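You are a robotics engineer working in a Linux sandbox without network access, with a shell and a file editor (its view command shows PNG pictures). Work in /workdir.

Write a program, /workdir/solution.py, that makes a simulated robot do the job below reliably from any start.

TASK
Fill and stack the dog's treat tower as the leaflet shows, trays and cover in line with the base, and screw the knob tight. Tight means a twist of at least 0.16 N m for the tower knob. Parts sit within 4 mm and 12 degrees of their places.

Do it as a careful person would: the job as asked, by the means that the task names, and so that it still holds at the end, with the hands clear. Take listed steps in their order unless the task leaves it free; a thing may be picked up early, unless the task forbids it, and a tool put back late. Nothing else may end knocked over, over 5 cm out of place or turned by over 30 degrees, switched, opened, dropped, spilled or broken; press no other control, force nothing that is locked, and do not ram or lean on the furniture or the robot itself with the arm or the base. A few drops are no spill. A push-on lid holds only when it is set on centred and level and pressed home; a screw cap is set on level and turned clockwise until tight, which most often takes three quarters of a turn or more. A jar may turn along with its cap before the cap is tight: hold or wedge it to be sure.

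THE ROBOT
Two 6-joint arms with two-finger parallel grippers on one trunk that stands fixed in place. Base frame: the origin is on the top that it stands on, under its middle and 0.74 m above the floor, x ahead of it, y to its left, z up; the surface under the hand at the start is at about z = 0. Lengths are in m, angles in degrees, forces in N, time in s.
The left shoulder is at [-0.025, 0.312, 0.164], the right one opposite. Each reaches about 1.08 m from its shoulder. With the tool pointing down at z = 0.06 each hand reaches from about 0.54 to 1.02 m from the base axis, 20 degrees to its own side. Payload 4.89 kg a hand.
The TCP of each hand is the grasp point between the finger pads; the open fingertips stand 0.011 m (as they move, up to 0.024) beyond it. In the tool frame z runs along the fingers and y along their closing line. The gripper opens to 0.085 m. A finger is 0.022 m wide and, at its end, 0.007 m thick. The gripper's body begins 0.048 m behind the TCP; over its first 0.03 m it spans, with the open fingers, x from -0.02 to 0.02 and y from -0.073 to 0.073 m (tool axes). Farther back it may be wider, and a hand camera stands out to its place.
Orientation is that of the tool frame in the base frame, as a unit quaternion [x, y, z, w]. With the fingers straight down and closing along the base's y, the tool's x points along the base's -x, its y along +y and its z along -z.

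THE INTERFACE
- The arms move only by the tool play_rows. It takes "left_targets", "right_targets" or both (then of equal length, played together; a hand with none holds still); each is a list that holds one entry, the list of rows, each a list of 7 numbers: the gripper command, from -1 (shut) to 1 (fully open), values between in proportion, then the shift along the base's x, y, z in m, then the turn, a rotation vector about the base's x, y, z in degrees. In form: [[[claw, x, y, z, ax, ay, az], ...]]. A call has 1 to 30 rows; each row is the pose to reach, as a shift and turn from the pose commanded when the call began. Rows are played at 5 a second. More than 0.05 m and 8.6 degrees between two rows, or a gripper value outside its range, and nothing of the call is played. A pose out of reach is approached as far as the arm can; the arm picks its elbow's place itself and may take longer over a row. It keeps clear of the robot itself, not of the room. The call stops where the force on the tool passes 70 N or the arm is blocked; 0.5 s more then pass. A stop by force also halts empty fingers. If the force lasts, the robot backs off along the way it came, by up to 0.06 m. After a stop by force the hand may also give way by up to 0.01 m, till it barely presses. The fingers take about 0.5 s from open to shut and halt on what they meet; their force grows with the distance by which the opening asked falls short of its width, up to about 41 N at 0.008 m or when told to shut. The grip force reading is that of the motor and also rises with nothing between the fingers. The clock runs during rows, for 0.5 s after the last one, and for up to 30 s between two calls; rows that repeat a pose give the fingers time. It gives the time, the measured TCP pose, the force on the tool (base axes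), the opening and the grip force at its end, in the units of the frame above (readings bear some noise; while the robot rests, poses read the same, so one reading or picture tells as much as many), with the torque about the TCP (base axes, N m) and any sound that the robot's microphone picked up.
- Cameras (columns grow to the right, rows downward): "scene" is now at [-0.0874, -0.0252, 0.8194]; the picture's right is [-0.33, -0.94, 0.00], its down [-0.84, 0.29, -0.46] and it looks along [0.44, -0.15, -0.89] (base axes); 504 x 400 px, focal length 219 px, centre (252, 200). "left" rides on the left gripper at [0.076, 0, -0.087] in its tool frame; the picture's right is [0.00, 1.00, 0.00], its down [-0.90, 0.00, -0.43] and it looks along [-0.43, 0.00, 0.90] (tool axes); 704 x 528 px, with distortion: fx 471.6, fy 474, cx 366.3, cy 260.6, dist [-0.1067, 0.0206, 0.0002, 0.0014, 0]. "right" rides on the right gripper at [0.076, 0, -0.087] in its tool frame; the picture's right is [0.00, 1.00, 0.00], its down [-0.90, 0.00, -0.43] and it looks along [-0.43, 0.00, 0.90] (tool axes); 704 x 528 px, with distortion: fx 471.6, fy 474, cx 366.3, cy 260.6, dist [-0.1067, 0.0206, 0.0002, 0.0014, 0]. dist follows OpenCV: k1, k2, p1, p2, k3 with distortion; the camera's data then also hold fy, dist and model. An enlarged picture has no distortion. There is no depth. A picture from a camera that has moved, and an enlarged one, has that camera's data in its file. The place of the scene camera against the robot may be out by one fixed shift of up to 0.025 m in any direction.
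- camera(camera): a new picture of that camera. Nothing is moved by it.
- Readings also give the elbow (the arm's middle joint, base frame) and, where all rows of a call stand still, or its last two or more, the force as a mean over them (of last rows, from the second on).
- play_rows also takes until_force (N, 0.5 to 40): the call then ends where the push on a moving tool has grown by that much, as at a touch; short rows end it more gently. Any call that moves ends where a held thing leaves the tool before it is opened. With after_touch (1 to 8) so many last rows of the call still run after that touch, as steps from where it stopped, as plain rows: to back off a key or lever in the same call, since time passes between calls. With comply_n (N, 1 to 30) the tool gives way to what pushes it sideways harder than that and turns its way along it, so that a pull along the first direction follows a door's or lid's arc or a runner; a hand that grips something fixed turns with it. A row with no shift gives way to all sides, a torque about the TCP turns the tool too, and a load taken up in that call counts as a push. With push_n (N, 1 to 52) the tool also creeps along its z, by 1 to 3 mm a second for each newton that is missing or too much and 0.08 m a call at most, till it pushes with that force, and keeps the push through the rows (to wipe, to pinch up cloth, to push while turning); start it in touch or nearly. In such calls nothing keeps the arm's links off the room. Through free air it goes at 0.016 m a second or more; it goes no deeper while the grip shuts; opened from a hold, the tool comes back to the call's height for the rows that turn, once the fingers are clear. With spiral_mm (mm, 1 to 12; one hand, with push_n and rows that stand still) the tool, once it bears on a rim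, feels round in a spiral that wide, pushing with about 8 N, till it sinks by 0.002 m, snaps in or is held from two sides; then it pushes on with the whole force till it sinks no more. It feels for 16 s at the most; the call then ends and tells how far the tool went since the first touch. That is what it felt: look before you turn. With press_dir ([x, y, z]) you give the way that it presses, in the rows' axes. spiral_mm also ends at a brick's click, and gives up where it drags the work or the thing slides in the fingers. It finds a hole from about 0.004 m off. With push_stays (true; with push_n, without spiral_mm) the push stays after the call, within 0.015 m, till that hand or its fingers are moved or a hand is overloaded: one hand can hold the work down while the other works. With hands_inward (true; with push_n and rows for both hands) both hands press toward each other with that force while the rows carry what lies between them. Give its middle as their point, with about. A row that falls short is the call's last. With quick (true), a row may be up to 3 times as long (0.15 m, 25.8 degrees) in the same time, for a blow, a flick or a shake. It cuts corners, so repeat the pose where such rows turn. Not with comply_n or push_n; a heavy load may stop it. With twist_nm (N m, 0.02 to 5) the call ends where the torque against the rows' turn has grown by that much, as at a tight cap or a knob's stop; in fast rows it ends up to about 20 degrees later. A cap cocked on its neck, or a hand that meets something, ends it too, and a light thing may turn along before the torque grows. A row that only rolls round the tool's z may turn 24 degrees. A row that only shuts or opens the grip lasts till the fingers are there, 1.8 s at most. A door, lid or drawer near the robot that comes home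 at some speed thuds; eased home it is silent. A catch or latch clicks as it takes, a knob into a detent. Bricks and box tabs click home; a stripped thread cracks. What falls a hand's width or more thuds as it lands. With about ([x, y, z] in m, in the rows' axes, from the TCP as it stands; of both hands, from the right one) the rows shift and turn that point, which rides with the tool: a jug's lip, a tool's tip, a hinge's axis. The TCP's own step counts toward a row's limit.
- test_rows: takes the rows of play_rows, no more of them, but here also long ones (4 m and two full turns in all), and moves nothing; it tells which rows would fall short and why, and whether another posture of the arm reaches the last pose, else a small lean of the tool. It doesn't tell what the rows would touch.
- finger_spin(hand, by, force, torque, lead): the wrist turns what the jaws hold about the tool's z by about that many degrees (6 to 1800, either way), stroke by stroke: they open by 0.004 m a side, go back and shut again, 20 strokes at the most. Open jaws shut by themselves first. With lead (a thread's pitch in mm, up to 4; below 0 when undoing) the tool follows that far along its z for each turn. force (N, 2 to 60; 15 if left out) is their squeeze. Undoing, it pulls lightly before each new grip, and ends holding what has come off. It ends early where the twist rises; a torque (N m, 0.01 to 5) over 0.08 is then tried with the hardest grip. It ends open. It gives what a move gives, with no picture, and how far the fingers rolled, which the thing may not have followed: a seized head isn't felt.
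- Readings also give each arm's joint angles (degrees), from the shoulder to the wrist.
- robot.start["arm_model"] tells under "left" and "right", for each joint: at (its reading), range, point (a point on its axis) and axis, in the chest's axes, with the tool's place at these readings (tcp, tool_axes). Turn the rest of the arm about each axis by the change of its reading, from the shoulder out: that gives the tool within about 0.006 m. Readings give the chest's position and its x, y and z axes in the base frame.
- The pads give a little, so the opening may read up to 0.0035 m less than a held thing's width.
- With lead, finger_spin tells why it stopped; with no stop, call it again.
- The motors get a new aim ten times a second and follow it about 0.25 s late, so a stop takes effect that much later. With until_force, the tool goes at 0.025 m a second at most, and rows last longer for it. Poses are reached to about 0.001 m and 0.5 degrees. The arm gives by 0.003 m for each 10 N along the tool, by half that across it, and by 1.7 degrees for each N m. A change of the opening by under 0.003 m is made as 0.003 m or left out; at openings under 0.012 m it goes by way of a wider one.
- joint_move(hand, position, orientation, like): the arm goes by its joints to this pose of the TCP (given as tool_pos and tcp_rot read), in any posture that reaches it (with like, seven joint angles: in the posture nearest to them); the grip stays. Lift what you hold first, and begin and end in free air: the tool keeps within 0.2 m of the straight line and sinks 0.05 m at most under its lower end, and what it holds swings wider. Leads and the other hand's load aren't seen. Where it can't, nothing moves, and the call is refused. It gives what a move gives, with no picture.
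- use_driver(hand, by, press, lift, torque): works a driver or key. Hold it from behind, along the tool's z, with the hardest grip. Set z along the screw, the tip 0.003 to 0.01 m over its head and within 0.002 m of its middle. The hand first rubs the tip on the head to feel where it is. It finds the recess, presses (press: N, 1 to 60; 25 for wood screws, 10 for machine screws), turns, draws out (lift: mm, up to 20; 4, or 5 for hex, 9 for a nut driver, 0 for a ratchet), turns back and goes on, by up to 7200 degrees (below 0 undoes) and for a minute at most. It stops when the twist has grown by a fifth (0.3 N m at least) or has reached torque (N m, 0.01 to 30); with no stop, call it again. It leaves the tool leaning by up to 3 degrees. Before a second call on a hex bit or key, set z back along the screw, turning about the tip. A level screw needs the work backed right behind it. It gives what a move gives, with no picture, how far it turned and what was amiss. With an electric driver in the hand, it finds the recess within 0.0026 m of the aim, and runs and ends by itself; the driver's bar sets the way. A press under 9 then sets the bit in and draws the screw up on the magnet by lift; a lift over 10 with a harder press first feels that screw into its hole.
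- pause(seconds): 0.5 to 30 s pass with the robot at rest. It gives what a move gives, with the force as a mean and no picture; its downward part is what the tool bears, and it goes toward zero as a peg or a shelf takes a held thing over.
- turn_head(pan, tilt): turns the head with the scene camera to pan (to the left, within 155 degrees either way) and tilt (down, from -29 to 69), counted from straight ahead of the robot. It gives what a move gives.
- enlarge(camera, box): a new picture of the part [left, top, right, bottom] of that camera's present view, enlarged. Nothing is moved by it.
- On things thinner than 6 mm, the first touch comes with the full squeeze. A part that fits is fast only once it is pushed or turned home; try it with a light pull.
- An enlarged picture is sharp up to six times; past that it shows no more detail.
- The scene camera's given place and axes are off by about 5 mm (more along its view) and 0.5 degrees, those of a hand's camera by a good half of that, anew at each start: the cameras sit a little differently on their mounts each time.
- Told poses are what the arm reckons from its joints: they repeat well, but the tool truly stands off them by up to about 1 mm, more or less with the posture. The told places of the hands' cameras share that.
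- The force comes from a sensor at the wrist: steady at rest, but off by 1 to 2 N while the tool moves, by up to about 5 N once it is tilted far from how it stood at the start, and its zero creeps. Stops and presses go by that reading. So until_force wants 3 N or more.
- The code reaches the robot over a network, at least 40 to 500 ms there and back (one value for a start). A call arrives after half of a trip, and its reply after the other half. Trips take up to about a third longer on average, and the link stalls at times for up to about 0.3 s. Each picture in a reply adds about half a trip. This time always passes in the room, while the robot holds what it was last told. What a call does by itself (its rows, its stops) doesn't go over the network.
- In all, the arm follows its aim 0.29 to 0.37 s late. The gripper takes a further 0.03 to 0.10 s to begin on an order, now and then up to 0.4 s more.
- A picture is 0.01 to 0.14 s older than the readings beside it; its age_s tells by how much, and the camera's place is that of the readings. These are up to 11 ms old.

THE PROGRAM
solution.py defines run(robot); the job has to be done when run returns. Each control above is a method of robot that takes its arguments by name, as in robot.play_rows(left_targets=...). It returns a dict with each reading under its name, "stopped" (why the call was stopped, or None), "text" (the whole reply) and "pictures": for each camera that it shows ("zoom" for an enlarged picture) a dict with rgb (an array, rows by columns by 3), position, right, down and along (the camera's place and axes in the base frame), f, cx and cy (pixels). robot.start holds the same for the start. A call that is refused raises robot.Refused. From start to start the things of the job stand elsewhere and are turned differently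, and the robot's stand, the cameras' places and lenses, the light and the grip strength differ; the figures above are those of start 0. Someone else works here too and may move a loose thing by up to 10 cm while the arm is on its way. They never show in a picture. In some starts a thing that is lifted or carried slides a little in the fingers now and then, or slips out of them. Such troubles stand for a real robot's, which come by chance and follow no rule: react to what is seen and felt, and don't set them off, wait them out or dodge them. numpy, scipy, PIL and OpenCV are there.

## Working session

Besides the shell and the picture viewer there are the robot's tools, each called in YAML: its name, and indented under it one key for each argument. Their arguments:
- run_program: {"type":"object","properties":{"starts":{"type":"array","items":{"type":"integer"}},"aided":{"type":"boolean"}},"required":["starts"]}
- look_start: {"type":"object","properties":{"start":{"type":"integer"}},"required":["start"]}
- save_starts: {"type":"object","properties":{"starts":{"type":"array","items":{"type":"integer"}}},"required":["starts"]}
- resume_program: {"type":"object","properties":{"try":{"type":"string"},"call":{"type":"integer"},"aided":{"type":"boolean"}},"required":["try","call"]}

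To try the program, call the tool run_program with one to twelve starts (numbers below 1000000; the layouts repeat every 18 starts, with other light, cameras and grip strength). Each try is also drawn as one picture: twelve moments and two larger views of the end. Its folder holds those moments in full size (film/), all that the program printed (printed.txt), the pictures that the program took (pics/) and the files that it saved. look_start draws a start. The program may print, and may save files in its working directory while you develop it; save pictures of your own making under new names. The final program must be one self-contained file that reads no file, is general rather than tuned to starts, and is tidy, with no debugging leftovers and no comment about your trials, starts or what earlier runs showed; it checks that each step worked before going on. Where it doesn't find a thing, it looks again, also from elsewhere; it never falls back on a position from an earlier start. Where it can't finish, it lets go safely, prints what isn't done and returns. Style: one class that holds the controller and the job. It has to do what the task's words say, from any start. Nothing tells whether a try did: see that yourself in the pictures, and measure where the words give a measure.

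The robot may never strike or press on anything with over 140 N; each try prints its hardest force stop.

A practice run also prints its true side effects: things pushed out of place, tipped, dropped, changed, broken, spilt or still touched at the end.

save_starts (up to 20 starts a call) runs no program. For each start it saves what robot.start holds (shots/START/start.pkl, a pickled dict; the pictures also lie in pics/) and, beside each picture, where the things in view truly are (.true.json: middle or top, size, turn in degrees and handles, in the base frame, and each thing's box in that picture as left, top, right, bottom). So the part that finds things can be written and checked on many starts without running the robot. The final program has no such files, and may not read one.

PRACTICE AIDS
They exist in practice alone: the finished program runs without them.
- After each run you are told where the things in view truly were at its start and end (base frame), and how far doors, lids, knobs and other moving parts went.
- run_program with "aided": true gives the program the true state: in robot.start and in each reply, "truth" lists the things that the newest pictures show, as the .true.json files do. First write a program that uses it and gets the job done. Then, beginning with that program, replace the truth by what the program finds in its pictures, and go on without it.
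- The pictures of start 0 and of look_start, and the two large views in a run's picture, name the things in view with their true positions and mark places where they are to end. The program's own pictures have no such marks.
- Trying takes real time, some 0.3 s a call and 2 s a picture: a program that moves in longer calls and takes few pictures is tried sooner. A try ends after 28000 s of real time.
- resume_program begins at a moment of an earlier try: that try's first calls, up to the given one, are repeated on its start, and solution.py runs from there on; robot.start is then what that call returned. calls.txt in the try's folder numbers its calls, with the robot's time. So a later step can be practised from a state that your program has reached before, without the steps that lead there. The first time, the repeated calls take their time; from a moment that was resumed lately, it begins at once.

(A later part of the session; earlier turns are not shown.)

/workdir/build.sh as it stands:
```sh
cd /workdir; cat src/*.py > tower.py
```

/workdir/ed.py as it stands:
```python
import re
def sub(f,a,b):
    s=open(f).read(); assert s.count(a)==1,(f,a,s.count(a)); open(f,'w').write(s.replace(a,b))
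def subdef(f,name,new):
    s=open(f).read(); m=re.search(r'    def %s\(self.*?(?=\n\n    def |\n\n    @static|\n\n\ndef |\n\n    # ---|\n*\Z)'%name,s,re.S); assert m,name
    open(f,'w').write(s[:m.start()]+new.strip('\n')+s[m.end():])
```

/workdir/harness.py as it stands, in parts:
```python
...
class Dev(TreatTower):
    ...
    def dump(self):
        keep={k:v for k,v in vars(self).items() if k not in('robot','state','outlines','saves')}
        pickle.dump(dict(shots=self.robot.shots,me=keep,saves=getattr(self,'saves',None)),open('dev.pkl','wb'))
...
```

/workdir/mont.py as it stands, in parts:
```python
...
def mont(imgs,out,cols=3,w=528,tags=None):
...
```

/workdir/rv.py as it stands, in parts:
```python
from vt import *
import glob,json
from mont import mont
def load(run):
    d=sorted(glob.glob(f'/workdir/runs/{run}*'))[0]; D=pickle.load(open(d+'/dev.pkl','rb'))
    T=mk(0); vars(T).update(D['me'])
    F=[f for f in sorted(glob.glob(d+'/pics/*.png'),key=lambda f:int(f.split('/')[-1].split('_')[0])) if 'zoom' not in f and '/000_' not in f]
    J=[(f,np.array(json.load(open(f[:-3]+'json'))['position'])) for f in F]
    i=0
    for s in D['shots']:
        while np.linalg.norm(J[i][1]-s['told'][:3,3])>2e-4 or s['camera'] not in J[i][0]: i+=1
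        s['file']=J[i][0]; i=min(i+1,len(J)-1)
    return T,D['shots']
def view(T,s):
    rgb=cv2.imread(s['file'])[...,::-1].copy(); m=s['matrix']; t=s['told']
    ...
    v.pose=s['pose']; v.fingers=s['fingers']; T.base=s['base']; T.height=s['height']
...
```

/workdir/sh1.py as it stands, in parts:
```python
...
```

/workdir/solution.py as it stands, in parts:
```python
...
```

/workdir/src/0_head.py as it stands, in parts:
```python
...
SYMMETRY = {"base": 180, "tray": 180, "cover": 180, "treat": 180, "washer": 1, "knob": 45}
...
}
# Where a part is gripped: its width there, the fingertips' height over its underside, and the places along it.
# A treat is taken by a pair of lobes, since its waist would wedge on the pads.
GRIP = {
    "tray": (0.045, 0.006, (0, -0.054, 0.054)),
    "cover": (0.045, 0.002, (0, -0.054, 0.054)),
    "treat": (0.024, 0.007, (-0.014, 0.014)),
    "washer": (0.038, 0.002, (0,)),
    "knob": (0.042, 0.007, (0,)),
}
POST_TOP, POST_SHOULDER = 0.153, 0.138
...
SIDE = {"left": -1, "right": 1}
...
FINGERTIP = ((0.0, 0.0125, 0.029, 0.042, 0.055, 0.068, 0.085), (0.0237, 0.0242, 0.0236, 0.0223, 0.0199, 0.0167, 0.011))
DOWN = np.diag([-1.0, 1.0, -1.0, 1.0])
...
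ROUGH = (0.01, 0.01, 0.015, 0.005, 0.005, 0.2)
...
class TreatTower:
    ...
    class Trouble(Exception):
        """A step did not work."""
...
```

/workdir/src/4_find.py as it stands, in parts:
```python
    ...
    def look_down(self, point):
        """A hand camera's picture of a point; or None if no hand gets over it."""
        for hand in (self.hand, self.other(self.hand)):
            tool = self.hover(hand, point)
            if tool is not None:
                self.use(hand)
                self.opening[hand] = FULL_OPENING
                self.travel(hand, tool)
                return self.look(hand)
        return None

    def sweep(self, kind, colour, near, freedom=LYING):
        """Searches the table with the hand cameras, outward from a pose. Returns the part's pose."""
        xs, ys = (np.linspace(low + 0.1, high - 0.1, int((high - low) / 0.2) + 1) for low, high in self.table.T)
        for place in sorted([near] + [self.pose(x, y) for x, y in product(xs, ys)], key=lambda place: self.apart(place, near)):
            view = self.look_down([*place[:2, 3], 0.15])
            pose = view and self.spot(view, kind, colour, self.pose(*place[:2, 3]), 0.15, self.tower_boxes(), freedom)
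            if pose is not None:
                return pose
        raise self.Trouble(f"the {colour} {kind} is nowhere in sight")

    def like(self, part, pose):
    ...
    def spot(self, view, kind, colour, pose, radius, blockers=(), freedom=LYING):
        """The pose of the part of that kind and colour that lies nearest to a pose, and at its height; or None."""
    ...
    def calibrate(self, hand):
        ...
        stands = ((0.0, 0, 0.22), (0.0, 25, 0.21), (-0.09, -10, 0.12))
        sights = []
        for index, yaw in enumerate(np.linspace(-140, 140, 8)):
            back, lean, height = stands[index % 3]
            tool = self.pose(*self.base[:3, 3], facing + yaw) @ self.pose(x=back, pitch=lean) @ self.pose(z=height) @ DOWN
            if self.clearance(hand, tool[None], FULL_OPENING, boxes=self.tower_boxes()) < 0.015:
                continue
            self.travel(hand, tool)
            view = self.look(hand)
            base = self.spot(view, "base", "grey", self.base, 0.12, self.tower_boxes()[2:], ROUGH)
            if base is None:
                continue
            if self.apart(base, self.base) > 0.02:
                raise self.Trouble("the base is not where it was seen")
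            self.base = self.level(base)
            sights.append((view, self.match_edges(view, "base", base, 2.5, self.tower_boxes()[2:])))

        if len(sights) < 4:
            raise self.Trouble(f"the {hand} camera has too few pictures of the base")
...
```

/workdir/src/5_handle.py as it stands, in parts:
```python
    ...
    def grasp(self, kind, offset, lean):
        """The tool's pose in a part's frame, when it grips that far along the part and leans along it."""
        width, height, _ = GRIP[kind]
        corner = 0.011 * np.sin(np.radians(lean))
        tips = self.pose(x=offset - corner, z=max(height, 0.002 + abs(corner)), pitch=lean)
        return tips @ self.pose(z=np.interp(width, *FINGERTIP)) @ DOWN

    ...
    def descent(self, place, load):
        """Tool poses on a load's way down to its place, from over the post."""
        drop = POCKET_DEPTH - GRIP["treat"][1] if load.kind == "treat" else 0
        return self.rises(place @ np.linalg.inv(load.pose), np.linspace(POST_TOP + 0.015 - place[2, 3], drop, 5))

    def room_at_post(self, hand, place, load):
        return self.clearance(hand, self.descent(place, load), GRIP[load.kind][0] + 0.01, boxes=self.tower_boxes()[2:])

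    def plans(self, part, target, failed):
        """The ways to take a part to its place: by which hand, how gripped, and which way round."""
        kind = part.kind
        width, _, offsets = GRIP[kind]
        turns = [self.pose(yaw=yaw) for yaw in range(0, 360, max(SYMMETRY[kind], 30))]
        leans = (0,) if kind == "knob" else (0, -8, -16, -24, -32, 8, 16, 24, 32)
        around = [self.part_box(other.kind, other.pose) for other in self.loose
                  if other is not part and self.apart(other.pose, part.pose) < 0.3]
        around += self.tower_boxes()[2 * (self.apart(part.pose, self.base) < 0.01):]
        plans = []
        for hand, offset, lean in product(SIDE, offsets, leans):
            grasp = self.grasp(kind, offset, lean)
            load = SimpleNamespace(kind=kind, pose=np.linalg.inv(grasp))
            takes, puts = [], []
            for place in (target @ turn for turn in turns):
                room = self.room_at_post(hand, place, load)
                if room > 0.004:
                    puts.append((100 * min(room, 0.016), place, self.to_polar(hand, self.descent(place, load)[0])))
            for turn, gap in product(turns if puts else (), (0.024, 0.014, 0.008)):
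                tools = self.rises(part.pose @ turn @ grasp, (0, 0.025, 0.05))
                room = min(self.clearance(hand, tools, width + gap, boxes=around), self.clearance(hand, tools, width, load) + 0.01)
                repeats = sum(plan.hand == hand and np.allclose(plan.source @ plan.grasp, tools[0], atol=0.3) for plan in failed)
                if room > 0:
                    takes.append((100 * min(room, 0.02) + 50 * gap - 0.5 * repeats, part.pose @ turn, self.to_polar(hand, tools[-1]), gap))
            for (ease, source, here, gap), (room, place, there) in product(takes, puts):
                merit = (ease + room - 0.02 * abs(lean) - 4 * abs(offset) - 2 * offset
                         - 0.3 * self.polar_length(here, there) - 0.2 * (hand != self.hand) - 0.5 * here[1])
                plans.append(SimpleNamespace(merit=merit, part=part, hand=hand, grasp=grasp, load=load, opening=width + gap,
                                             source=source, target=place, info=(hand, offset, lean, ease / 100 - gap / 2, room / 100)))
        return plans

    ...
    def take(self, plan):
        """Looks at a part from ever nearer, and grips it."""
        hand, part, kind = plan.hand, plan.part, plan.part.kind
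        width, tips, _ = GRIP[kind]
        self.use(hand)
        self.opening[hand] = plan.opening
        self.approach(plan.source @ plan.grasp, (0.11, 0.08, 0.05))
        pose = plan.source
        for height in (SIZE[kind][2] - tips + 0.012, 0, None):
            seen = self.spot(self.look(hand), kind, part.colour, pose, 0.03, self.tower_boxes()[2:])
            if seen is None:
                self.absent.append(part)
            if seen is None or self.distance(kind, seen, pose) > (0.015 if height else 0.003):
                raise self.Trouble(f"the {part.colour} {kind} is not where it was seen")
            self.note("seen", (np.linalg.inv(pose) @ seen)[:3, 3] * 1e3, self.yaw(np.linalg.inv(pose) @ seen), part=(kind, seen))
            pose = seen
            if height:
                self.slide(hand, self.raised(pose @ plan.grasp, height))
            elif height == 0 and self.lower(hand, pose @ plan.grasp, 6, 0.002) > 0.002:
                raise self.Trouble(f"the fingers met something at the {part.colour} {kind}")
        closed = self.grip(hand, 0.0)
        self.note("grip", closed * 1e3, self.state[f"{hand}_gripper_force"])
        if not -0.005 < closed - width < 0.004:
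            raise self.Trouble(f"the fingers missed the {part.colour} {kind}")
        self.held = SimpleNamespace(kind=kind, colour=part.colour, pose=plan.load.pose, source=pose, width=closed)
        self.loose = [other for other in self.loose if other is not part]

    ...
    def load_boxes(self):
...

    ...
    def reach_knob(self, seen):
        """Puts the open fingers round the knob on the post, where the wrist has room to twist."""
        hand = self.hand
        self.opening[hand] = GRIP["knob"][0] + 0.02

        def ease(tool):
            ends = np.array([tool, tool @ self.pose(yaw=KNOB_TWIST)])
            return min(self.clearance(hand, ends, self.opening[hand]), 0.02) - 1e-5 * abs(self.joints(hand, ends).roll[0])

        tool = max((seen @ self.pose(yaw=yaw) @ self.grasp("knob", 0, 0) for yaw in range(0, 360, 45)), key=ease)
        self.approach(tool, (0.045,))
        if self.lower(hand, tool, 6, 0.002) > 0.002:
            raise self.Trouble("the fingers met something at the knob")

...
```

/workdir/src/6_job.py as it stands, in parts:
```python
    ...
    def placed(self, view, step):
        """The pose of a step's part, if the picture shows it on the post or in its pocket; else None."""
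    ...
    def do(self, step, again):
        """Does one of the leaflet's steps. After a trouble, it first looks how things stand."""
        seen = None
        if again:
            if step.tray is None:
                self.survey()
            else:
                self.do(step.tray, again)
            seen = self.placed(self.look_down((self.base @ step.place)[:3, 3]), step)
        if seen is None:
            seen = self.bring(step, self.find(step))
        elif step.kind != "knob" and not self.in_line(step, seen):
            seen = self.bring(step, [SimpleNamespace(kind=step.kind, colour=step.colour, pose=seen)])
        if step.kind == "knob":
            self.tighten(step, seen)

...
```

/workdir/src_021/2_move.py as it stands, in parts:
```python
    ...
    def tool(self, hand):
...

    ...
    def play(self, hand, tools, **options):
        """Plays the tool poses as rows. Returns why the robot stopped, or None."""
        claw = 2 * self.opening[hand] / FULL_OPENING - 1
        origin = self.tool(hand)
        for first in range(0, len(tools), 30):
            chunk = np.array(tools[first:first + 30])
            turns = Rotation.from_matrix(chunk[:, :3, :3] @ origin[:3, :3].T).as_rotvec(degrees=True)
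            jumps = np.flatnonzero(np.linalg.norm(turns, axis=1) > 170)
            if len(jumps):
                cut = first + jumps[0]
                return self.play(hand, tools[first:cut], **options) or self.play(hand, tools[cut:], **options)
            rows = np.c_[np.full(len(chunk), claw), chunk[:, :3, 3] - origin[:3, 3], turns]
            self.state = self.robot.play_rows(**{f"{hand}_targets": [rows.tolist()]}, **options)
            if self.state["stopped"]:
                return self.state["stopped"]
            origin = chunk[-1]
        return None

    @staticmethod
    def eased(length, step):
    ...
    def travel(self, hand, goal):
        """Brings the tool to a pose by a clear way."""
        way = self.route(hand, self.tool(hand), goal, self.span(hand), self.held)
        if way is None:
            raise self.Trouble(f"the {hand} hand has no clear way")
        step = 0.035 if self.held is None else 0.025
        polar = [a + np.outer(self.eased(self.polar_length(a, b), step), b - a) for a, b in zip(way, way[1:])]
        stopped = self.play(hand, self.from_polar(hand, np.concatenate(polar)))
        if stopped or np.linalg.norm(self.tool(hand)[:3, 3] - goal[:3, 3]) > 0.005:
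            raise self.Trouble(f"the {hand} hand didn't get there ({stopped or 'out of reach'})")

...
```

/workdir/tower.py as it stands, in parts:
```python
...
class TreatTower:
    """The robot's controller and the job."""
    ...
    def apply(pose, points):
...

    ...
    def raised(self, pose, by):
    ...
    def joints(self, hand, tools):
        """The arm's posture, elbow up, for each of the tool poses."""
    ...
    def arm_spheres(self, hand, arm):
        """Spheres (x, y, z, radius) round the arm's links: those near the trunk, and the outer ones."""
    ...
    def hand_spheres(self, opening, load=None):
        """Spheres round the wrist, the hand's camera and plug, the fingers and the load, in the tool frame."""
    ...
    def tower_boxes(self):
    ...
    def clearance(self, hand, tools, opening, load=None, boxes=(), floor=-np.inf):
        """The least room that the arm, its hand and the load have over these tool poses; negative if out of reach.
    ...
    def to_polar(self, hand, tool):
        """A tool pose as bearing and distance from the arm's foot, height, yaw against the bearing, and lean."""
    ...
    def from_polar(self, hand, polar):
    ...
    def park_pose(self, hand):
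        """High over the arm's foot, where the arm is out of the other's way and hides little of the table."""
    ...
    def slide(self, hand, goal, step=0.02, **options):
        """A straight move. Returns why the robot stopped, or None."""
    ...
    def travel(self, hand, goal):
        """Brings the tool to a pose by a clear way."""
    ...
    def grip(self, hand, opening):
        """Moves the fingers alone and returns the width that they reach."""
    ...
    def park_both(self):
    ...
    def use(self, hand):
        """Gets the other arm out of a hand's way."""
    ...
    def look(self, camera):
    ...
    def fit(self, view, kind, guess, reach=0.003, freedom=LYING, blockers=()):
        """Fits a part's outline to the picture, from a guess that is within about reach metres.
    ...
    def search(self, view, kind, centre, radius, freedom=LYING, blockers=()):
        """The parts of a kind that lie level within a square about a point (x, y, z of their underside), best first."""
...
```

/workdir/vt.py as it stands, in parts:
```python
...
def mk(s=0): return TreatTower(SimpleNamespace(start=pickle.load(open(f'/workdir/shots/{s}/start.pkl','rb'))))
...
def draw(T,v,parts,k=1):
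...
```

```bash
cd /workdir && cp -r src src_023 && cat > e.py <<'E'
from ed import *
sub('src/0_head.py','''# Where a part is gripped: its width there, the fingertips' height over its underside, and the places along it.
# A treat is taken by a pair of lobes, since its waist would wedge on the pads.
GRIP = {
    "tray": (0.045, 0.006, (0, -0.054, 0.054)),
    "cover": (0.045, 0.002, (0, -0.054, 0.054)),
    "treat": (0.024, 0.007, (-0.014, 0.014)),
    "washer": (0.038, 0.002, (0,)),
    "knob": (0.042, 0.007, (0,)),
}''','''# How a part is gripped: the fingertips' height over its underside, and the places along it with its width there.
# A treat is taken by a pair of lobes, since its waist would wedge on the pads.
BONE_WIDTHS = {0: 0.045, -0.054: 0.045, 0.054: 0.045, -0.085: 0.058, 0.085: 0.058}
GRIP = {
    "tray": (0.006, BONE_WIDTHS),
    "cover": (0.002, BONE_WIDTHS),
    "treat": (0.007, {-0.014: 0.024, 0.014: 0.024}),
    "washer": (0.002, {0: 0.038}),
    "knob": (0.007, {0: 0.042}),
}''')
f='src/5_handle.py'
sub(f,'''        width, height, _ = GRIP[kind]
        corner''','''        height, widths = GRIP[kind]
        corner''')
sub(f,'np.interp(width, *FINGERTIP)) @ DOWN','np.interp(widths[offset], *FINGERTIP)) @ DOWN')
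sub(f,'POCKET_DEPTH - GRIP["treat"][1]','POCKET_DEPTH - GRIP["treat"][0]')
sub(f,'GRIP[load.kind][0] + 0.01','load.width + 0.01')
sub(f,'''        width, _, offsets = GRIP[kind]
        turns = [self.pose(yaw=yaw) for yaw in range(0, 360, max(SYMMETRY[kind], 30))]
        leans = (0,) if kind == "knob" else (0, -8, -16, -24, -32, 8, 16, 24, 32)''','''        turns = [self.pose(yaw=yaw) for yaw in range(0, 360, max(SYMMETRY[kind], 15))]
        leans = (0,) if kind == "knob" else range(-32, 49, 8)''')
sub(f,'for hand, offset, lean in product(SIDE, offsets, leans):','for hand, (offset, width), lean in product(SIDE, GRIP[kind][1].items(), leans):')
sub(f,'load = SimpleNamespace(kind=kind, pose=np.linalg.inv(grasp))','load = SimpleNamespace(kind=kind, pose=np.linalg.inv(grasp), width=width)')
sub(f,'- 4 * abs(offset) - 2 * offset','- 4 * abs(offset) - 2 * offset - 30 * width')
sub(f,'''        width, tips, _ = GRIP[kind]
''','')
sub(f,'SIZE[kind][2] - tips + 0.012','SIZE[kind][2] - GRIP[kind][0] + 0.012')
sub(f,'closed - width < 0.004','closed - plan.load.width < 0.004')
sub(f,'GRIP["knob"][0] + 0.02','SIZE["knob"][1] + 0.02')
sub(f,'''        view = self.look(hand)
        base = self.spot(view, "base", "grey", self.base, 0.03, self.tower_boxes()[1:] + self.load_boxes())
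''','''        self.measure_base(self.look(hand))

    def measure_base(self, view):
        base = self.spot(view, "base", "grey", self.base, 0.03, self.tower_boxes()[1:] + self.load_boxes())
''')
f='src/2_move.py'
sub(f,'''            origin = chunk[-1]
''','''            origin = chunk[-1]
            if np.linalg.norm(self.tool(hand)[:3, 3] - origin[:3, 3]) > 0.005:
                return "out of reach"
''')
sub(f,'''        if stopped or np.linalg.norm(self.tool(hand)[:3, 3] - goal[:3, 3]) > 0.005:
            raise self.Trouble(f"the {hand} hand didn't get there ({stopped or 'out of reach'})")''','''        if stopped:
            raise self.Trouble(f"the {hand} hand didn't get there ({stopped})")''')
f='src/4_find.py'
sub(f,'''"""A hand camera's picture of a point; or None if no hand gets over it."""''','''"""A hand camera's picture of a point."""''')
sub(f,'''                return self.look(hand)
        return None''','''                return self.look(hand)
        raise self.Trouble("neither hand gets over the place")''')
sub(f,'''            view = self.look_down([*place[:2, 3], 0.15])
            pose = view and self.spot(view, kind, colour, self.pose(*place[:2, 3]), 0.15, self.tower_boxes(), freedom)
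''','''            try:
                view = self.look_down([*place[:2, 3], 0.15])
            except self.Trouble:
                continue
            pose = self.spot(view, kind, colour, self.pose(*place[:2, 3]), 0.15, self.tower_boxes(), freedom)
''')
f='src/6_job.py'
sub(f,'''            seen = self.placed(self.look_down((self.base @ step.place)[:3, 3]), step)
''','''            view = self.look_down((self.base @ step.place)[:3, 3])
            self.measure_base(view)
            seen = self.placed(view, step)
''')
E
python e.py && ./build.sh && time python p1.py 0 9 5 12 | cut -c1-330; cat > q.py <<'E'
from rv import *
import sys
np.set_printoptions(precision=1,suppress=True,linewidth=200)
run=sys.argv[1]; T,S=load(run)
print(open(glob.glob(f'runs/{run}')[0]+'/log.txt').read().split('scene')[0][-700:])
S=[s for s in S if s['camera']==sys.argv[2] and s['n']<int(sys.argv[3])]
ims=[]
for s in S:
    v=view(T,s)
    if s['base'] is None: continue
    v.pose=v.told@T.mount[s['camera']]
    t=[t for t in s['truth'] if 'base' in t['name']][0]
    b=T.fit(v,'base',T.pose(*t['centre'][:2],0,t['yaw']),0.005,ROUGH,T.tower_boxes()[2:])
    print(s['n'],b.score,(b.pose[:3,3]-[*t['centre'][:2],0])*1e3); ims.append(draw(T,v,[b]))
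mont(ims,'/workdir/pics/a.png',3,500,[str(i) for i in range(len(ims))])
E
python q.py 023_start13 right 50
```

```text
0 r-85/0:20,13 r-14/-8:20,16 r-14/24:20,16 l-54/-16:20,16 l-14/0:20,16 r14/0:20,15 ? r-14/0:20,16 r-14/0:20,16 l-54/0:20,16 l-14/0:20,16 l-14/0:20,16 l-54/0:20,16 l0/0:20,11 l0/0:20,16 14s
9 r-54/-24:20,16 r-14/-8:19,16 l-14/-8:20,16 l-85/0:20,16 l-14/0:20,16 ? l-54/0:20,14 r-14/0:20,16 r-14/0:16,16 r-54/0:20,16 r-14/0:20,16 r-14/0:13,16 l-54/0:20,16 l0/48:20,11 l0/0:20,16 14s
5 r-54/-24:20,16 r-14/-8:20,16 r-14/-8:20,16 r-54/-16:20,16 r-14/0:20,16 r14/0:12,15 r54/0:20,16 r-14/0:20,16 r-14/-8:7,16 r-54/0:20,16 r-14/0:20,16 r-14/0:20,16 l-54/0:20,16 l0/0:20,11 l0/0:20,16 15s
12 r-54/-24:20,16 l-14/-8:20,16 r-14/-8:20,16 r-85/-8:14,16 r-14/8:20,16 r-14/0:20,16 r54/0:20,16 r-14/0:20,16 r-14/0:20,16 l-54/0:20,16 l-14/0:20,16 l-14/0:20,16 l-54/0:20,16 l0/0:20,11 l0/0:20,16 14s
41 88s c19 calib right 8 [ 0.5  0.9 -0.3] [ 0.3 -0.1 -0. ] 0.77
59 132s c22 calib left 8 [-0.3  0.6  3.2] [-0.1 -0.  -0. ] 0.50
59 132s c22 
27 1.0 [-0.7  3.6  0. ]
29 1.0 [0.  3.4 0.4]
31 0.968503937007874 [-0.3  2.9 -0.8]
33 0.9813664596273292 [-0.6  3.  -0.2]
35 0.9733333333333334 [-0.8  2.7 -0.2]
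37 0.9953917050691244 [-0.7  2.8  0.7]
39 1.0 [-0.6  3.5 -0.4]
41 0.9925925925925926 [-1.1  3.  -0.6]
real	0m57.363s
user	0m57.628s
sys	0m0.134s
```

View /workdir/pics/a.png

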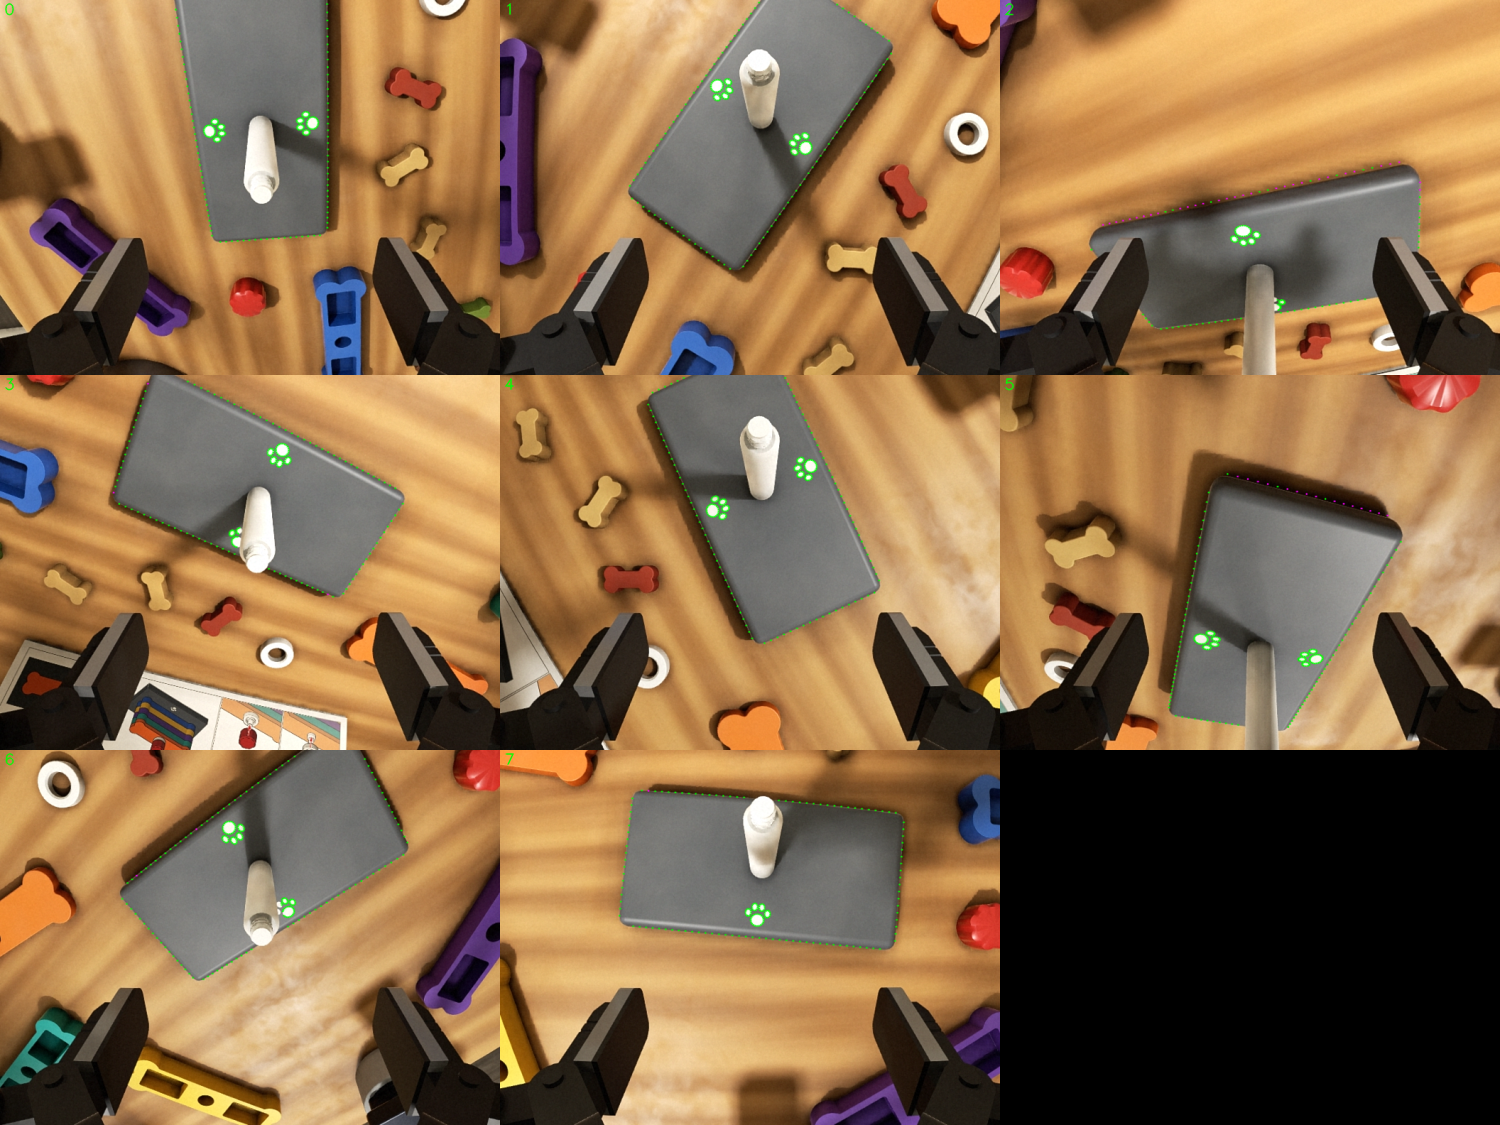

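```bash
cd /workdir && sed -i 's/- 30 \* width/- 70 * width/' src/5_handle.py && ./build.sh && python p1.py 0 9 12 | cut -c1-330; grep SNAP runs/023_start18/log.txt; cp harness.py solution.py
```

```text
0 r54/32:20,16 r-14/-8:20,16 r-14/24:20,16 l-54/-16:20,16 l-14/0:20,16 r14/0:20,15 ? r-14/0:20,16 r-14/0:20,16 l-54/0:20,16 l-14/0:20,16 l-14/0:20,16 l-54/0:20,16 l0/0:20,11 l0/0:20,16 14s
9 r-54/-24:20,16 r-14/-8:19,16 l-14/-8:20,16 r-54/-16:20,16 l-14/0:20,16 ? l-54/0:20,14 r-14/0:20,16 r-14/0:16,16 r-54/0:20,16 r-14/0:20,16 r-14/0:13,16 l-54/0:20,16 l0/48:20,11 l0/0:20,16 13s
12 r-54/-24:20,16 l-14/-8:20,16 r-14/-8:20,16 l54/48:14,16 l-14/0:20,16 r-14/0:20,16 r54/0:20,16 r-14/0:20,16 r-14/0:20,16 l-54/0:20,16 l-14/0:20,16 l-14/0:20,16 l-54/0:20,16 l0/0:20,11 l0/0:20,16 14s
77 125s c53 SNAP blue tray
98 201s c55 SNAP beige treat
117 233s c57 SNAP beige treat
137 266s c58 SNAP yellow tray
186 366s c95 SNAP red treat
206 399s c97 SNAP red treat
228 445s c98 SNAP purple tray
```

```bash
cd /workdir && echo "023_start18 228" > resume.txt; cat resume.txt
```

```text
023_start18 228
```

resume_program:
  try: "023_start18"
  call: 228
  aided: true

```text
start 18: the program ran to its end; ended at 809 s after 165 calls; force stops 0; side effects: none; picture: runs/025_start18/film.png
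truly, at the start (base frame, m): tower base middle [0.237, -0.122, 0.077], turned 38.0 degrees; blue swing tray middle [0.336, -0.509, 0.012], turned -95.0 degrees; beige bone treat middle [0.495, -0.429, 0.008], turned 167.0 degrees; beige bone treat middle [0.438, -0.026, 0.008], turned -168.0 degrees; yellow swing tray middle [0.195, 0.089, 0.012], turned 164.0 degrees; red bone treat middle [0.28, -0.289, 0.008], turned -108.0 degrees; red bone treat middle [0.6, -0.484, 0.008], turned -99.0 degrees; purple swing tray middle [0.196, -0.453, 0.012], turned -97.0 degrees; green bone treat middle [0.503, -0.504, 0.008], turned -29.0 degrees; green bone treat middle [0.429, -0.662, 0.008], turned 93.0 degrees; teal swing tray middle [0.355, 0.148, 0.012], turned -93.0 degrees; brown bone treat middle [0.492, -0.121, 0.008], turned -142.0 degrees; brown bone treat middle [0.503, -0.288, 0.008], turned 66.0 degrees; orange tower cover middle [0.451, 0.171, 0.006], turned -96.0 degrees; thick washer middle [0.521, -0.053, 0.005], turned -7.0 degrees; tower knob middle [0.417, -0.195, 0.014], turned -111.0 degrees
truly, at the end (base frame, m): tower base middle [0.237, -0.122, 0.077], turned 38.0 degrees; blue swing tray middle [0.237, -0.122, 0.036], turned -142.0 degrees; yellow swing tray middle [0.237, -0.123, 0.059], turned -142.0 degrees; red bone treat middle [0.192, -0.159, 0.059], turned -143.0 degrees; red bone treat middle [0.282, -0.087, 0.059], turned -142.0 degrees; purple swing tray middle [0.197, -0.452, 0.012], turned -96.0 degrees; green bone treat middle [0.429, -0.662, 0.008], turned 93.0 degrees; teal swing tray middle [0.355, 0.148, 0.012], turned -93.0 degrees; orange tower cover middle [0.451, 0.171, 0.006], turned -96.0 degrees; tower knob middle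 [0.417, -0.195, 0.014], turned -111.0 degrees
tower.TreatTower.Trouble: the fingers met something at the purple tray
```

```bash
cd /workdir && grep -v "  loose" runs/025_start18/log.txt | cut -c1-200 | head -60; python - <<'E'
import pickle
D=pickle.load(open('/workdir/runs/025_start18/dev.pkl','rb')); print([s['n'] for s in D['shots']])
E
```

```text
228 0s c0 SNAP purple tray
228 0s c1 plan purple tray ('right', 0.085, 48.0, 0.019, 0.016)
231 454s c1 seen [-1.   4.9  0. ] 0.63 | err [ 0.7  0.8 -0.5] 0.0
233 457s c2 seen [0.1 0.3 0.1] 0.03 | err [ 1.   0.7 -0.4] 0.0
234 460s c2 lower  [-0.5 -0.2  0.3] [1.5, -0.1, 1.1]
235 460s c2 seen [-0.2 -0.1  0.1] 0.02 | err [ 0.9  0.8 -0.3] 0.1
236 462s c2 grip 58.00 20.90
238 464s c2 hold 0.91 3 4.20 [-0.9  0.5 -0.8] [-0.  -0.6  0.6] | err [1.4 0.5 0.1] 0.5
238 464s c2 TROUBLE the right hand has no clear way 58.00 [ 185.5 -542.8   68.6]
240 468s c2 lower stopped in row 18  [ 0.3 -0.1  2.3] [1.1, 0.2, 1.3]
262 516s c31 base [ 0.4  0.1 -0. ] -0.47 | err [ 1.   0.5 -0.5] -0.3
262 516s c31 plan purple tray ('right', 0.054, 48.0, 0.007, 0.016)
264 520s c32 seen [ 0.3 -4.6  0.1] 0.63 | err [ 0.2  0.2 -0.4] -0.4
266 522s c32 seen [-0.  -0.1  0.1] -0.04 | err [ 0.3  0.2 -0.4] -0.5
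267 524s c32 lower out of reach [-0.2  0.4 19.1] [-0.9, -0.3, -0.2]
267 524s c32 TROUBLE the fingers met something at the purple tray 69.20 [ 204.1 -389.8   44. ]
289 567s c60 base [-0.1 -0.2 -0. ] -0.05 | err [ 1.1  0.2 -0.5] -0.4
289 567s c61 plan purple tray ('right', 0.085, 48.0, 0.014, 0.016)
292 577s c61 TROUBLE the purple tray is not where it was seen 83.20 [ 181.4 -541.7  133.3]
314 625s c91 base [ 0.   0.1 -0. ] 0.00 | err [ 1.1  0.3 -0.5] -0.3
317 633s c92 plan purple tray ('right', 0.054, 48.0, 0.003, 0.016)
319 640s c92 seen [-0.6  0.3  0. ] 0.10 | err [ 0.4  0.1 -0.5] -0.4
321 642s c92 seen [-0.1  0.4  0.1] -0.06 | err [ 0.   0.1 -0.4] -0.5
322 644s c92 lower out of reach [-0.3  0.4 18.3] [-0.2, -0.5, -0.2]
322 644s c92 TROUBLE the fingers met something at the purple tray 69.20 [ 203.7 -389.9   43.1]
344 687s c120 base [-0.3 -0.1 -0. ] 0.46 | err [ 0.9  0.1 -0.5] 0.1
347 695s c121 plan purple tray ('left', -0.085, -16.0, 0.009, 0.016)
352 713s c121 seen [ 1.1 -1.8  0. ] -0.02 | err [-0.8 -0.  -0.4] -0.5
354 715s c121 seen [ 0.3 -0.1  0.1] -0.05 | err [-0.9 -0.3 -0.4] -0.6
355 717s c121 lower out of reach [ 0.1 -0.  15.4] [0.0, -0.6, 0.0]
355 717s c121 TROUBLE the fingers met something at the purple tray 82.50 [ 206.2 -365.6   40. ]
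378 767s c152 base [-1.1  0.9 -0. ] -0.02 | err [-0.5  0.1 -0.5] 0.1
382 782s c154 plan purple tray ('left', 0.085, 16.0, 0.009, 0.016)
387 802s c154 seen [-0.6  1.8  0. ] -0.02 | err [-0.8  0.4 -0.5] -0.5
389 804s c154 seen [-0.3  0.1  0. ] -0.06 | err [-1.   0.1 -0.5] -0.6
390 806s c154 lower out of reach [-0.   0.4 15.8] [0.0, -0.3, 0.1]
390 806s c154 TROUBLE the fingers met something at the purple tray 82.50 [ 206.  -364.8   40.3]
393 809s c154 Traceback (most recent call last):
  File "solution.py", line 46, in run
    T.robot.n=int(n); vars(T).update(D['saves'][int(n)]); T.resumed()
                                                          ~~~~~~~~~^^
  File "solution.py", line 35, in resumed
    def resumed(self): self.build(); self.park_both()
                       ~~~~~~~~~~^^
  File "/workdir/tower.py", line 1239, in build
    self.persist(lambda again: self.do(step, again))
    ~~~~~~~~~~~~^^^^^^^^^^^^^^^^^^^^^^^^^^^^^^^^^^^^
  File "/workdir/tower.py", line 1223, in persist
    return action(attempt > 0)
  File "/workdir/tower.py", line 1239, in <lambda>
    self.persist(lambda again: self.do(step, again))
                               ~~~~~~~^^^^^^^^^^^^^
  File "solution.py", line 34, in do
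    return super().do(step,again)
           ~~~~~~~~~~^^^^^^^^^^^^
  File "/workdir/tower.py", line 1204, in do
    seen = self.bring(step, self.find(step))
  File "/workdir/tower.py", line 1178, in bring
    self.take(plan)
    ~~~~~~~~~^^^^^^
[231, 233, 235, 238, 239, 245, 262, 264, 266, 268, 272, 289, 292, 293, 297, 314, 317, 319, 321, 323, 327, 344, 347, 352, 354, 356, 361, 378, 382, 387, 389, 391]
```

```bash
cd /workdir && python sh1.py 025_start18 231 238 292 268 356 391
```

```text
238 purple swing tray [0.196, -0.452, 0.056] -97.0 tilt 1 [0.043, 0.068]
```

View /workdir/pics/a.png

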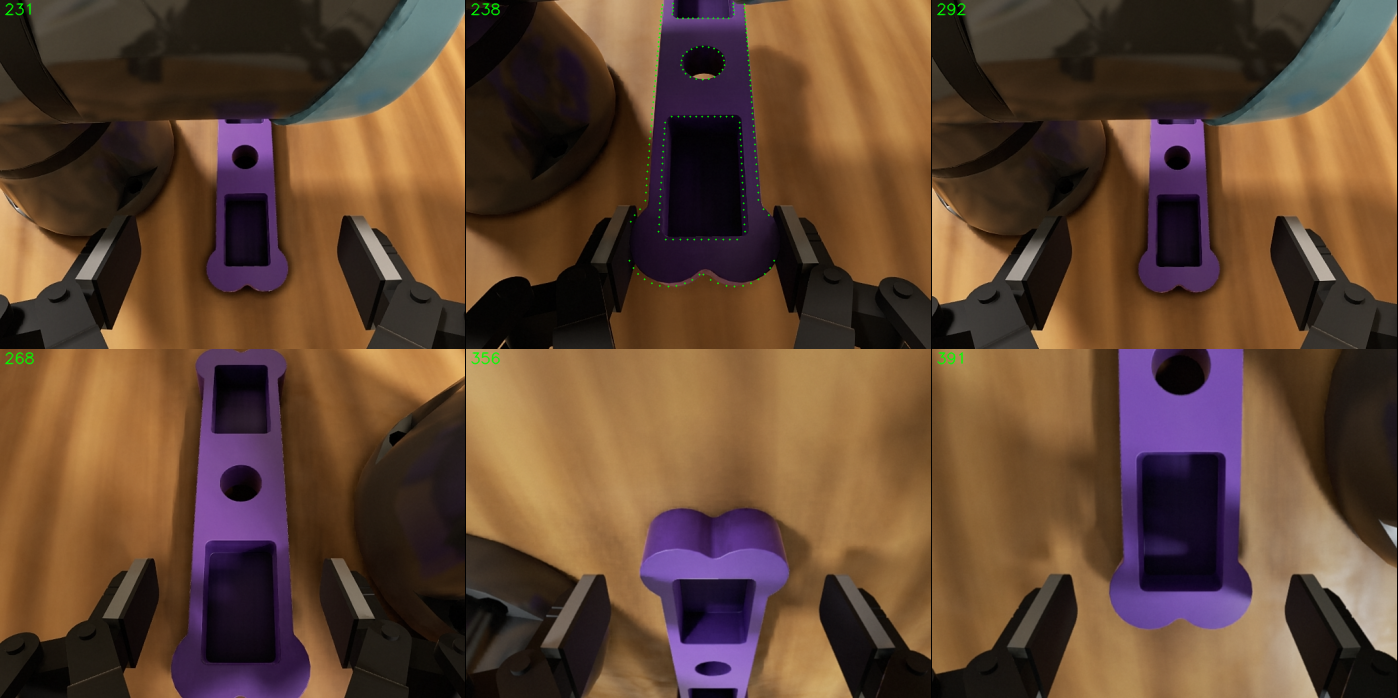

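```bash
cd /workdir; cat > solution.py <<'E'
import sys,pickle,re,time; sys.path.insert(0,'/workdir')
from tower import *
def run(robot):
    T=TreatTower(robot); rng=np.random.default_rng(int(robot.start['left_tool_pos'][0]*1e4)); out=[]
    for hand in SIDE:
        T.slide(hand, T.raised(T.tool(hand), max(0.45 - T.tool(hand)[2, 3], 0)), 0.04); T.rest[hand] = T.tool(hand)
    T.park_both(); t0=time.time()
    for hand,near in (('right','right'),('right','left'),('left','left'),('left','right')):
      T.use(hand)
      for w in (0.07,0.035):
        T.opening[hand]=w
        st=T.from_polar(hand,np.array([[SIDE[hand]*(20 if near==hand else 65),0.42 if near==hand else 0.66,0.3,0,0,0]]))[0]
        T.travel(hand,st); T.grip(hand,w); st=T.tool(hand); a=T.to_polar(hand,st); n=0
        while n<55:
            r=rng.uniform(0.1,0.2); b=np.radians(rng.uniform(-20,100))*SIDE[near]
            G=T.pose(*(T.foot[near][:2]+r*np.array([np.cos(b),np.sin(b)])),rng.uniform(0.005,0.06),rng.uniform(0,360),rng.uniform(-32,48))@T.pose(z=0.02)@DOWN
            c=T.clearance(hand,G[None],w)
            if not -0.02<c<0.015: continue
            d=np.array([*(G[:2,3]-T.foot[near][:2])/r*rng.uniform(0,1),rng.uniform(0,1)]); d/=np.linalg.norm(d)
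            F=np.array([T.pose(*d*s)@G for s in np.linspace(0.07,0,15)])
            if T.clearance(hand,F[:1],w)<0.028: continue
            tools=np.concatenate([T.from_polar(hand,np.linspace(a,T.to_polar(hand,F[0]),16)[1:-1]),F])
            if T.clearance(hand,tools[:15],w)<0.025 or T.clearance(hand,tools,w)<-0.5: continue
            turns=Rotation.from_matrix(tools[:,:3,:3]@st[:3,:3].T).as_rotvec(degrees=True)
            if np.linalg.norm(turns,axis=1).max()>170: continue
            rows=np.c_[np.full(len(tools),2*w/0.085-1),tools[:,:3,3]-st[:3,3],turns]
            try: text=robot.test_rows(**{hand+'_targets':[rows.tolist()]})['text']
            except robot.Refused as e: text='refused '+str(e)
            out.append(dict(hand=hand,near=near,w=w,tools=tools,text=text)); n+=1
        pickle.dump(out,open('tests.pkl','wb'))
    print(len(out),time.time()-t0)
E
```

```text
(no output)
```

run_program:
  starts: [0,9]

```text
start 0: the program ran to its end; ended at 141 s after 462 calls; force stops 0; side effects: none; picture: runs/026_start0/film.png
truly, at the start (base frame, m): tower base middle [0.237, -0.122, 0.077], turned 38.0 degrees; blue swing tray middle [0.336, -0.509, 0.012], turned -95.0 degrees; beige bone treat middle [0.495, -0.429, 0.008], turned 167.0 degrees; beige bone treat middle [0.438, -0.026, 0.008], turned -168.0 degrees; yellow swing tray middle [0.195, 0.089, 0.012], turned 164.0 degrees; red bone treat middle [0.279, -0.29, 0.008], turned -108.0 degrees; red bone treat middle [0.599, -0.484, 0.008], turned -99.0 degrees; green bone treat middle [0.503, -0.504, 0.008], turned -29.0 degrees; green bone treat middle [0.428, -0.662, 0.008], turned 93.0 degrees; teal swing tray middle [0.355, 0.148, 0.012], turned -93.0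 degrees; brown bone treat middle [0.491, -0.122, 0.008], turned -142.0 degrees; brown bone treat middle [0.503, -0.288, 0.008], turned 66.0 degrees; orange tower cover middle [0.451, 0.17, 0.006], turned -96.0 degrees; thick washer middle [0.521, -0.053, 0.005], turned -7.0 degrees; tower knob middle [0.417, -0.196, 0.014], turned -111.0 degrees; leaflet middle [0.683, -0.11, 0.133], turned -91.0 degrees
truly, at the end (base frame, m): tower base middle [0.237, -0.122, 0.077], turned 38.0 degrees; blue swing tray middle [0.336, -0.509, 0.012], turned -95.0 degrees; beige bone treat middle [0.495, -0.429, 0.008], turned 167.0 degrees; beige bone treat middle [0.438, -0.026, 0.008], turned -168.0 degrees; yellow swing tray middle [0.195, 0.089, 0.012], turned 164.0 degrees; red bone treat middle [0.279, -0.29, 0.008], turned -108.0 degrees; red bone treat middle [0.599, -0.484, 0.008], turned -99.0 degrees; purple swing tray middle [0.196, -0.453, 0.012], turned -97.0 degrees; green bone treat middle [0.503, -0.504, 0.008], turned -29.0 degrees; green bone treat middle [0.428, -0.662, 0.008], turned 93.0 degrees; teal swing tray middle [0.355, 0.148, 0.012], turned -93.0 degrees; brown bone treat middle [0.491, -0.122, 0.008], turned -142.0 degrees; brown bone treat middle [0.503, -0.288, 0.008], turned 66.0 degrees; orange tower cover middle [0.451, 0.17, 0.006], turned -96.0 degrees; thick washer middle [0.521, -0.053, 0.005], turned -7.0 degrees; tower knob middle [0.417, -0.196, 0.014], turned -111.0 degrees
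440 83.44931149482727

start 9: the program ran to its end; ended at 152 s after 462 calls; force stops 0; side effects: none; picture: runs/026_start9/film.png
truly, at the start (base frame, m): tower base middle [0.296, 0.036, 0.077], turned -82.0 degrees; blue swing tray middle [0.353, -0.215, 0.012], turned 98.0 degrees; beige bone treat middle [0.447, -0.407, 0.008], turned -153.0 degrees; beige bone treat middle [0.135, -0.123, 0.008], turned 91.0 degrees; yellow swing tray middle [0.12, 0.021, 0.012], turned 88.0 degrees; red bone treat middle [0.256, -0.42, 0.008], turned -102.0 degrees; purple swing tray middle [0.262, -0.239, 0.012], turned -90.0 degrees; green bone treat middle [0.44, -0.342, 0.008], turned 131.0 degrees; green bone treat middle [0.445, 0.182, 0.008], turned 1.0 degrees; teal swing tray middle [0.283, 0.26, 0.012], turned 4.0 degrees; brown bone treat middle [0.606, -0.17, 0.008], turned -11.0 degrees; brown bone treat middle [0.515, -0.181, 0.008], turned 150.0 degrees; orange tower cover middle [0.439, 0.334, 0.006], turned -87.0 degrees; thick washer middle [0.14, 0.332, 0.005], turned -2.0 degrees; tower knob middle [0.429, -0.029, 0.014], turned -107.0 degrees; leaflet middle [0.637, 0.138, 0.133], turned -100.0 degrees
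truly, at the end (base frame, m): tower base middle [0.296, 0.036, 0.077], turned -82.0 degrees; blue swing tray middle [0.353, -0.215, 0.012], turned 98.0 degrees; beige bone treat middle [0.447, -0.407, 0.008], turned -153.0 degrees; beige bone treat middle [0.135, -0.123, 0.008], turned 91.0 degrees; yellow swing tray middle [0.12, 0.021, 0.012], turned 88.0 degrees; red bone treat middle [0.117, -0.296, 0.008], turned -46.0 degrees; red bone treat middle [0.256, -0.42, 0.008], turned -102.0 degrees; purple swing tray middle [0.262, -0.239, 0.012], turned -90.0 degrees; green bone treat middle [0.44, -0.342, 0.008], turned 131.0 degrees; green bone treat middle [0.445, 0.182, 0.008], turned 1.0 degrees; teal swing tray middle [0.283, 0.26, 0.012], turned 4.0 degrees; brown bone treat middle [0.606, -0.17, 0.008], turned -11.0 degrees; brown bone treat middle [0.515, -0.181, 0.008], turned 150.0 degrees; orange tower cover middle [0.439, 0.334, 0.006], turned -87.0 degrees; thick washer middle [0.14, 0.332, 0.005], turned -2.0 degrees; tower knob middle [0.429, -0.029, 0.014], turned -107.0 degrees
440 83.49379277229309
```

```bash
cd /workdir && cat > f1.py <<'E'
from vt import *
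import re,collections
np.set_printoptions(precision=0,suppress=True,linewidth=200)
T=mk(0)
for h in SIDE: T.rest[h]=T.park_pose(h)
X=sum([pickle.load(open(f'runs/026_start{s}/tests.pkl','rb')) for s in(0,9)],[])
C=collections.Counter(); B=[]; OK=[]
for x in X:
    m=re.search(r'\(row (\d+): (.*?); short by ([\d.]+) m',x['text'])
    C[x['hand']==x['near'],m and m[2]]+=1
    if not m: OK.append(x); continue
    i=int(m[1])-1; t=x['tools']; d=t[i,:3,3]-t[i-1,:3,3]; s=float(m[3])
    if i<15: C['early']+=1; continue
    P=t[i].copy(); P[:3,3]-=d/np.linalg.norm(d)*s; B.append((x,P,m[2]))
print(C)
def pairs(x,P):
    h=x['hand']; arm=T.joints(h,P[None]); inner,outer=(a[0] for a in T.arm_spheres(h,arm)); s=T.hand_spheres(x['w']); tool=np.c_[T.apply(P,s[:,:3]),s[:,3]]
    a=np.r_[tool,outer[-4:]]
    if x['near']!=h: o=x['near']; inner=T.arm_spheres(o,T.joints(o,T.rest[o][None]))[0][0]
    return np.linalg.norm(a[:,None,:3]-inner[:,:3],axis=2)-a[:,3,None]-inner[:,3],a
nm=lambda i:'wrist' if i<5 or i>19 else 'palm' if i==5 else 'cam' if i<8 else 'plug' if i<10 else ('knuck','link','pad','tip','tip')[(i-10)%5]
if __name__=='__main__':
  R=collections.defaultdict(list)
  for x,P,why in B:
    G,a=pairs(x,P)
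    if 'body' in why:
        f=T.foot[x['near']]; rad=np.linalg.norm(a[:,:2]-f[:2],axis=1)
        g=np.hypot(np.maximum(rad-0.076,0),np.maximum(a[:,2]-0.1,0))-a[:,3]; i=g.argmin(); R[why[-12:],x['hand']==x['near'],nm(i)].append((g[i]*1e3,a[i,2]*1e3))
    else:
        i,j=np.unravel_index(G.argmin(),G.shape); R[why[-12:],x['hand']==x['near'],nm(i),'foot' if j<2 else 'col' if j<7 else 'sh' if j<11 else 'up'].append((G.min()*1e3,0))
  for k in sorted(R): v=np.array(R[k]); print(k,len(v),np.percentile(v[:,0],[0,25,50,75,100]),np.percentile(v[:,1],[0,50,100]))
E
python f1.py
```

```text
Counter({(False, None): 288, (True, None): 256, (True, "the arm would meet the robot's body"): 184, (False, "the arm would meet the robot's body"): 124, (False, 'the arm would meet the other arm'): 28})
('he other arm', False, 'cam', 'col') 8 [ 7. 11. 13. 15. 17.] [0. 0. 0.]
('he other arm', False, 'knuck', 'col') 9 [16. 17. 18. 20. 21.] [0. 0. 0.]
('he other arm', False, 'plug', 'col') 6 [10. 18. 19. 20. 22.] [0. 0. 0.]
('he other arm', False, 'wrist', 'col') 3 [12. 16. 20. 21. 23.] [0. 0. 0.]
('he other arm', False, 'wrist', 'sh') 1 [20. 20. 20. 20. 20.] [0. 0. 0.]
('he other arm', False, 'wrist', 'up') 1 [12. 12. 12. 12. 12.] [0. 0. 0.]
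("robot's body", False, 'knuck') 44 [ 1. 12. 18. 24. 67.] [ 78. 110. 128.]
("robot's body", False, 'link') 45 [ 7. 15. 19. 23. 30.] [ 65.  93. 117.]
("robot's body", False, 'tip') 35 [16. 22. 26. 28. 30.] [30. 58. 87.]
("robot's body", True, 'cam') 21 [48. 57. 64. 74. 93.] [140. 163. 190.]
("robot's body", True, 'knuck') 24 [49. 63. 70. 76. 89.] [ 88. 129. 158.]
("robot's body", True, 'link') 40 [31. 47. 58. 75. 94.] [ 60. 109. 130.]
("robot's body", True, 'plug') 14 [54. 70. 75. 80. 86.] [128. 151. 173.]
("robot's body", True, 'tip') 85 [12. 25. 29. 49. 70.] [21. 60. 92.]
```

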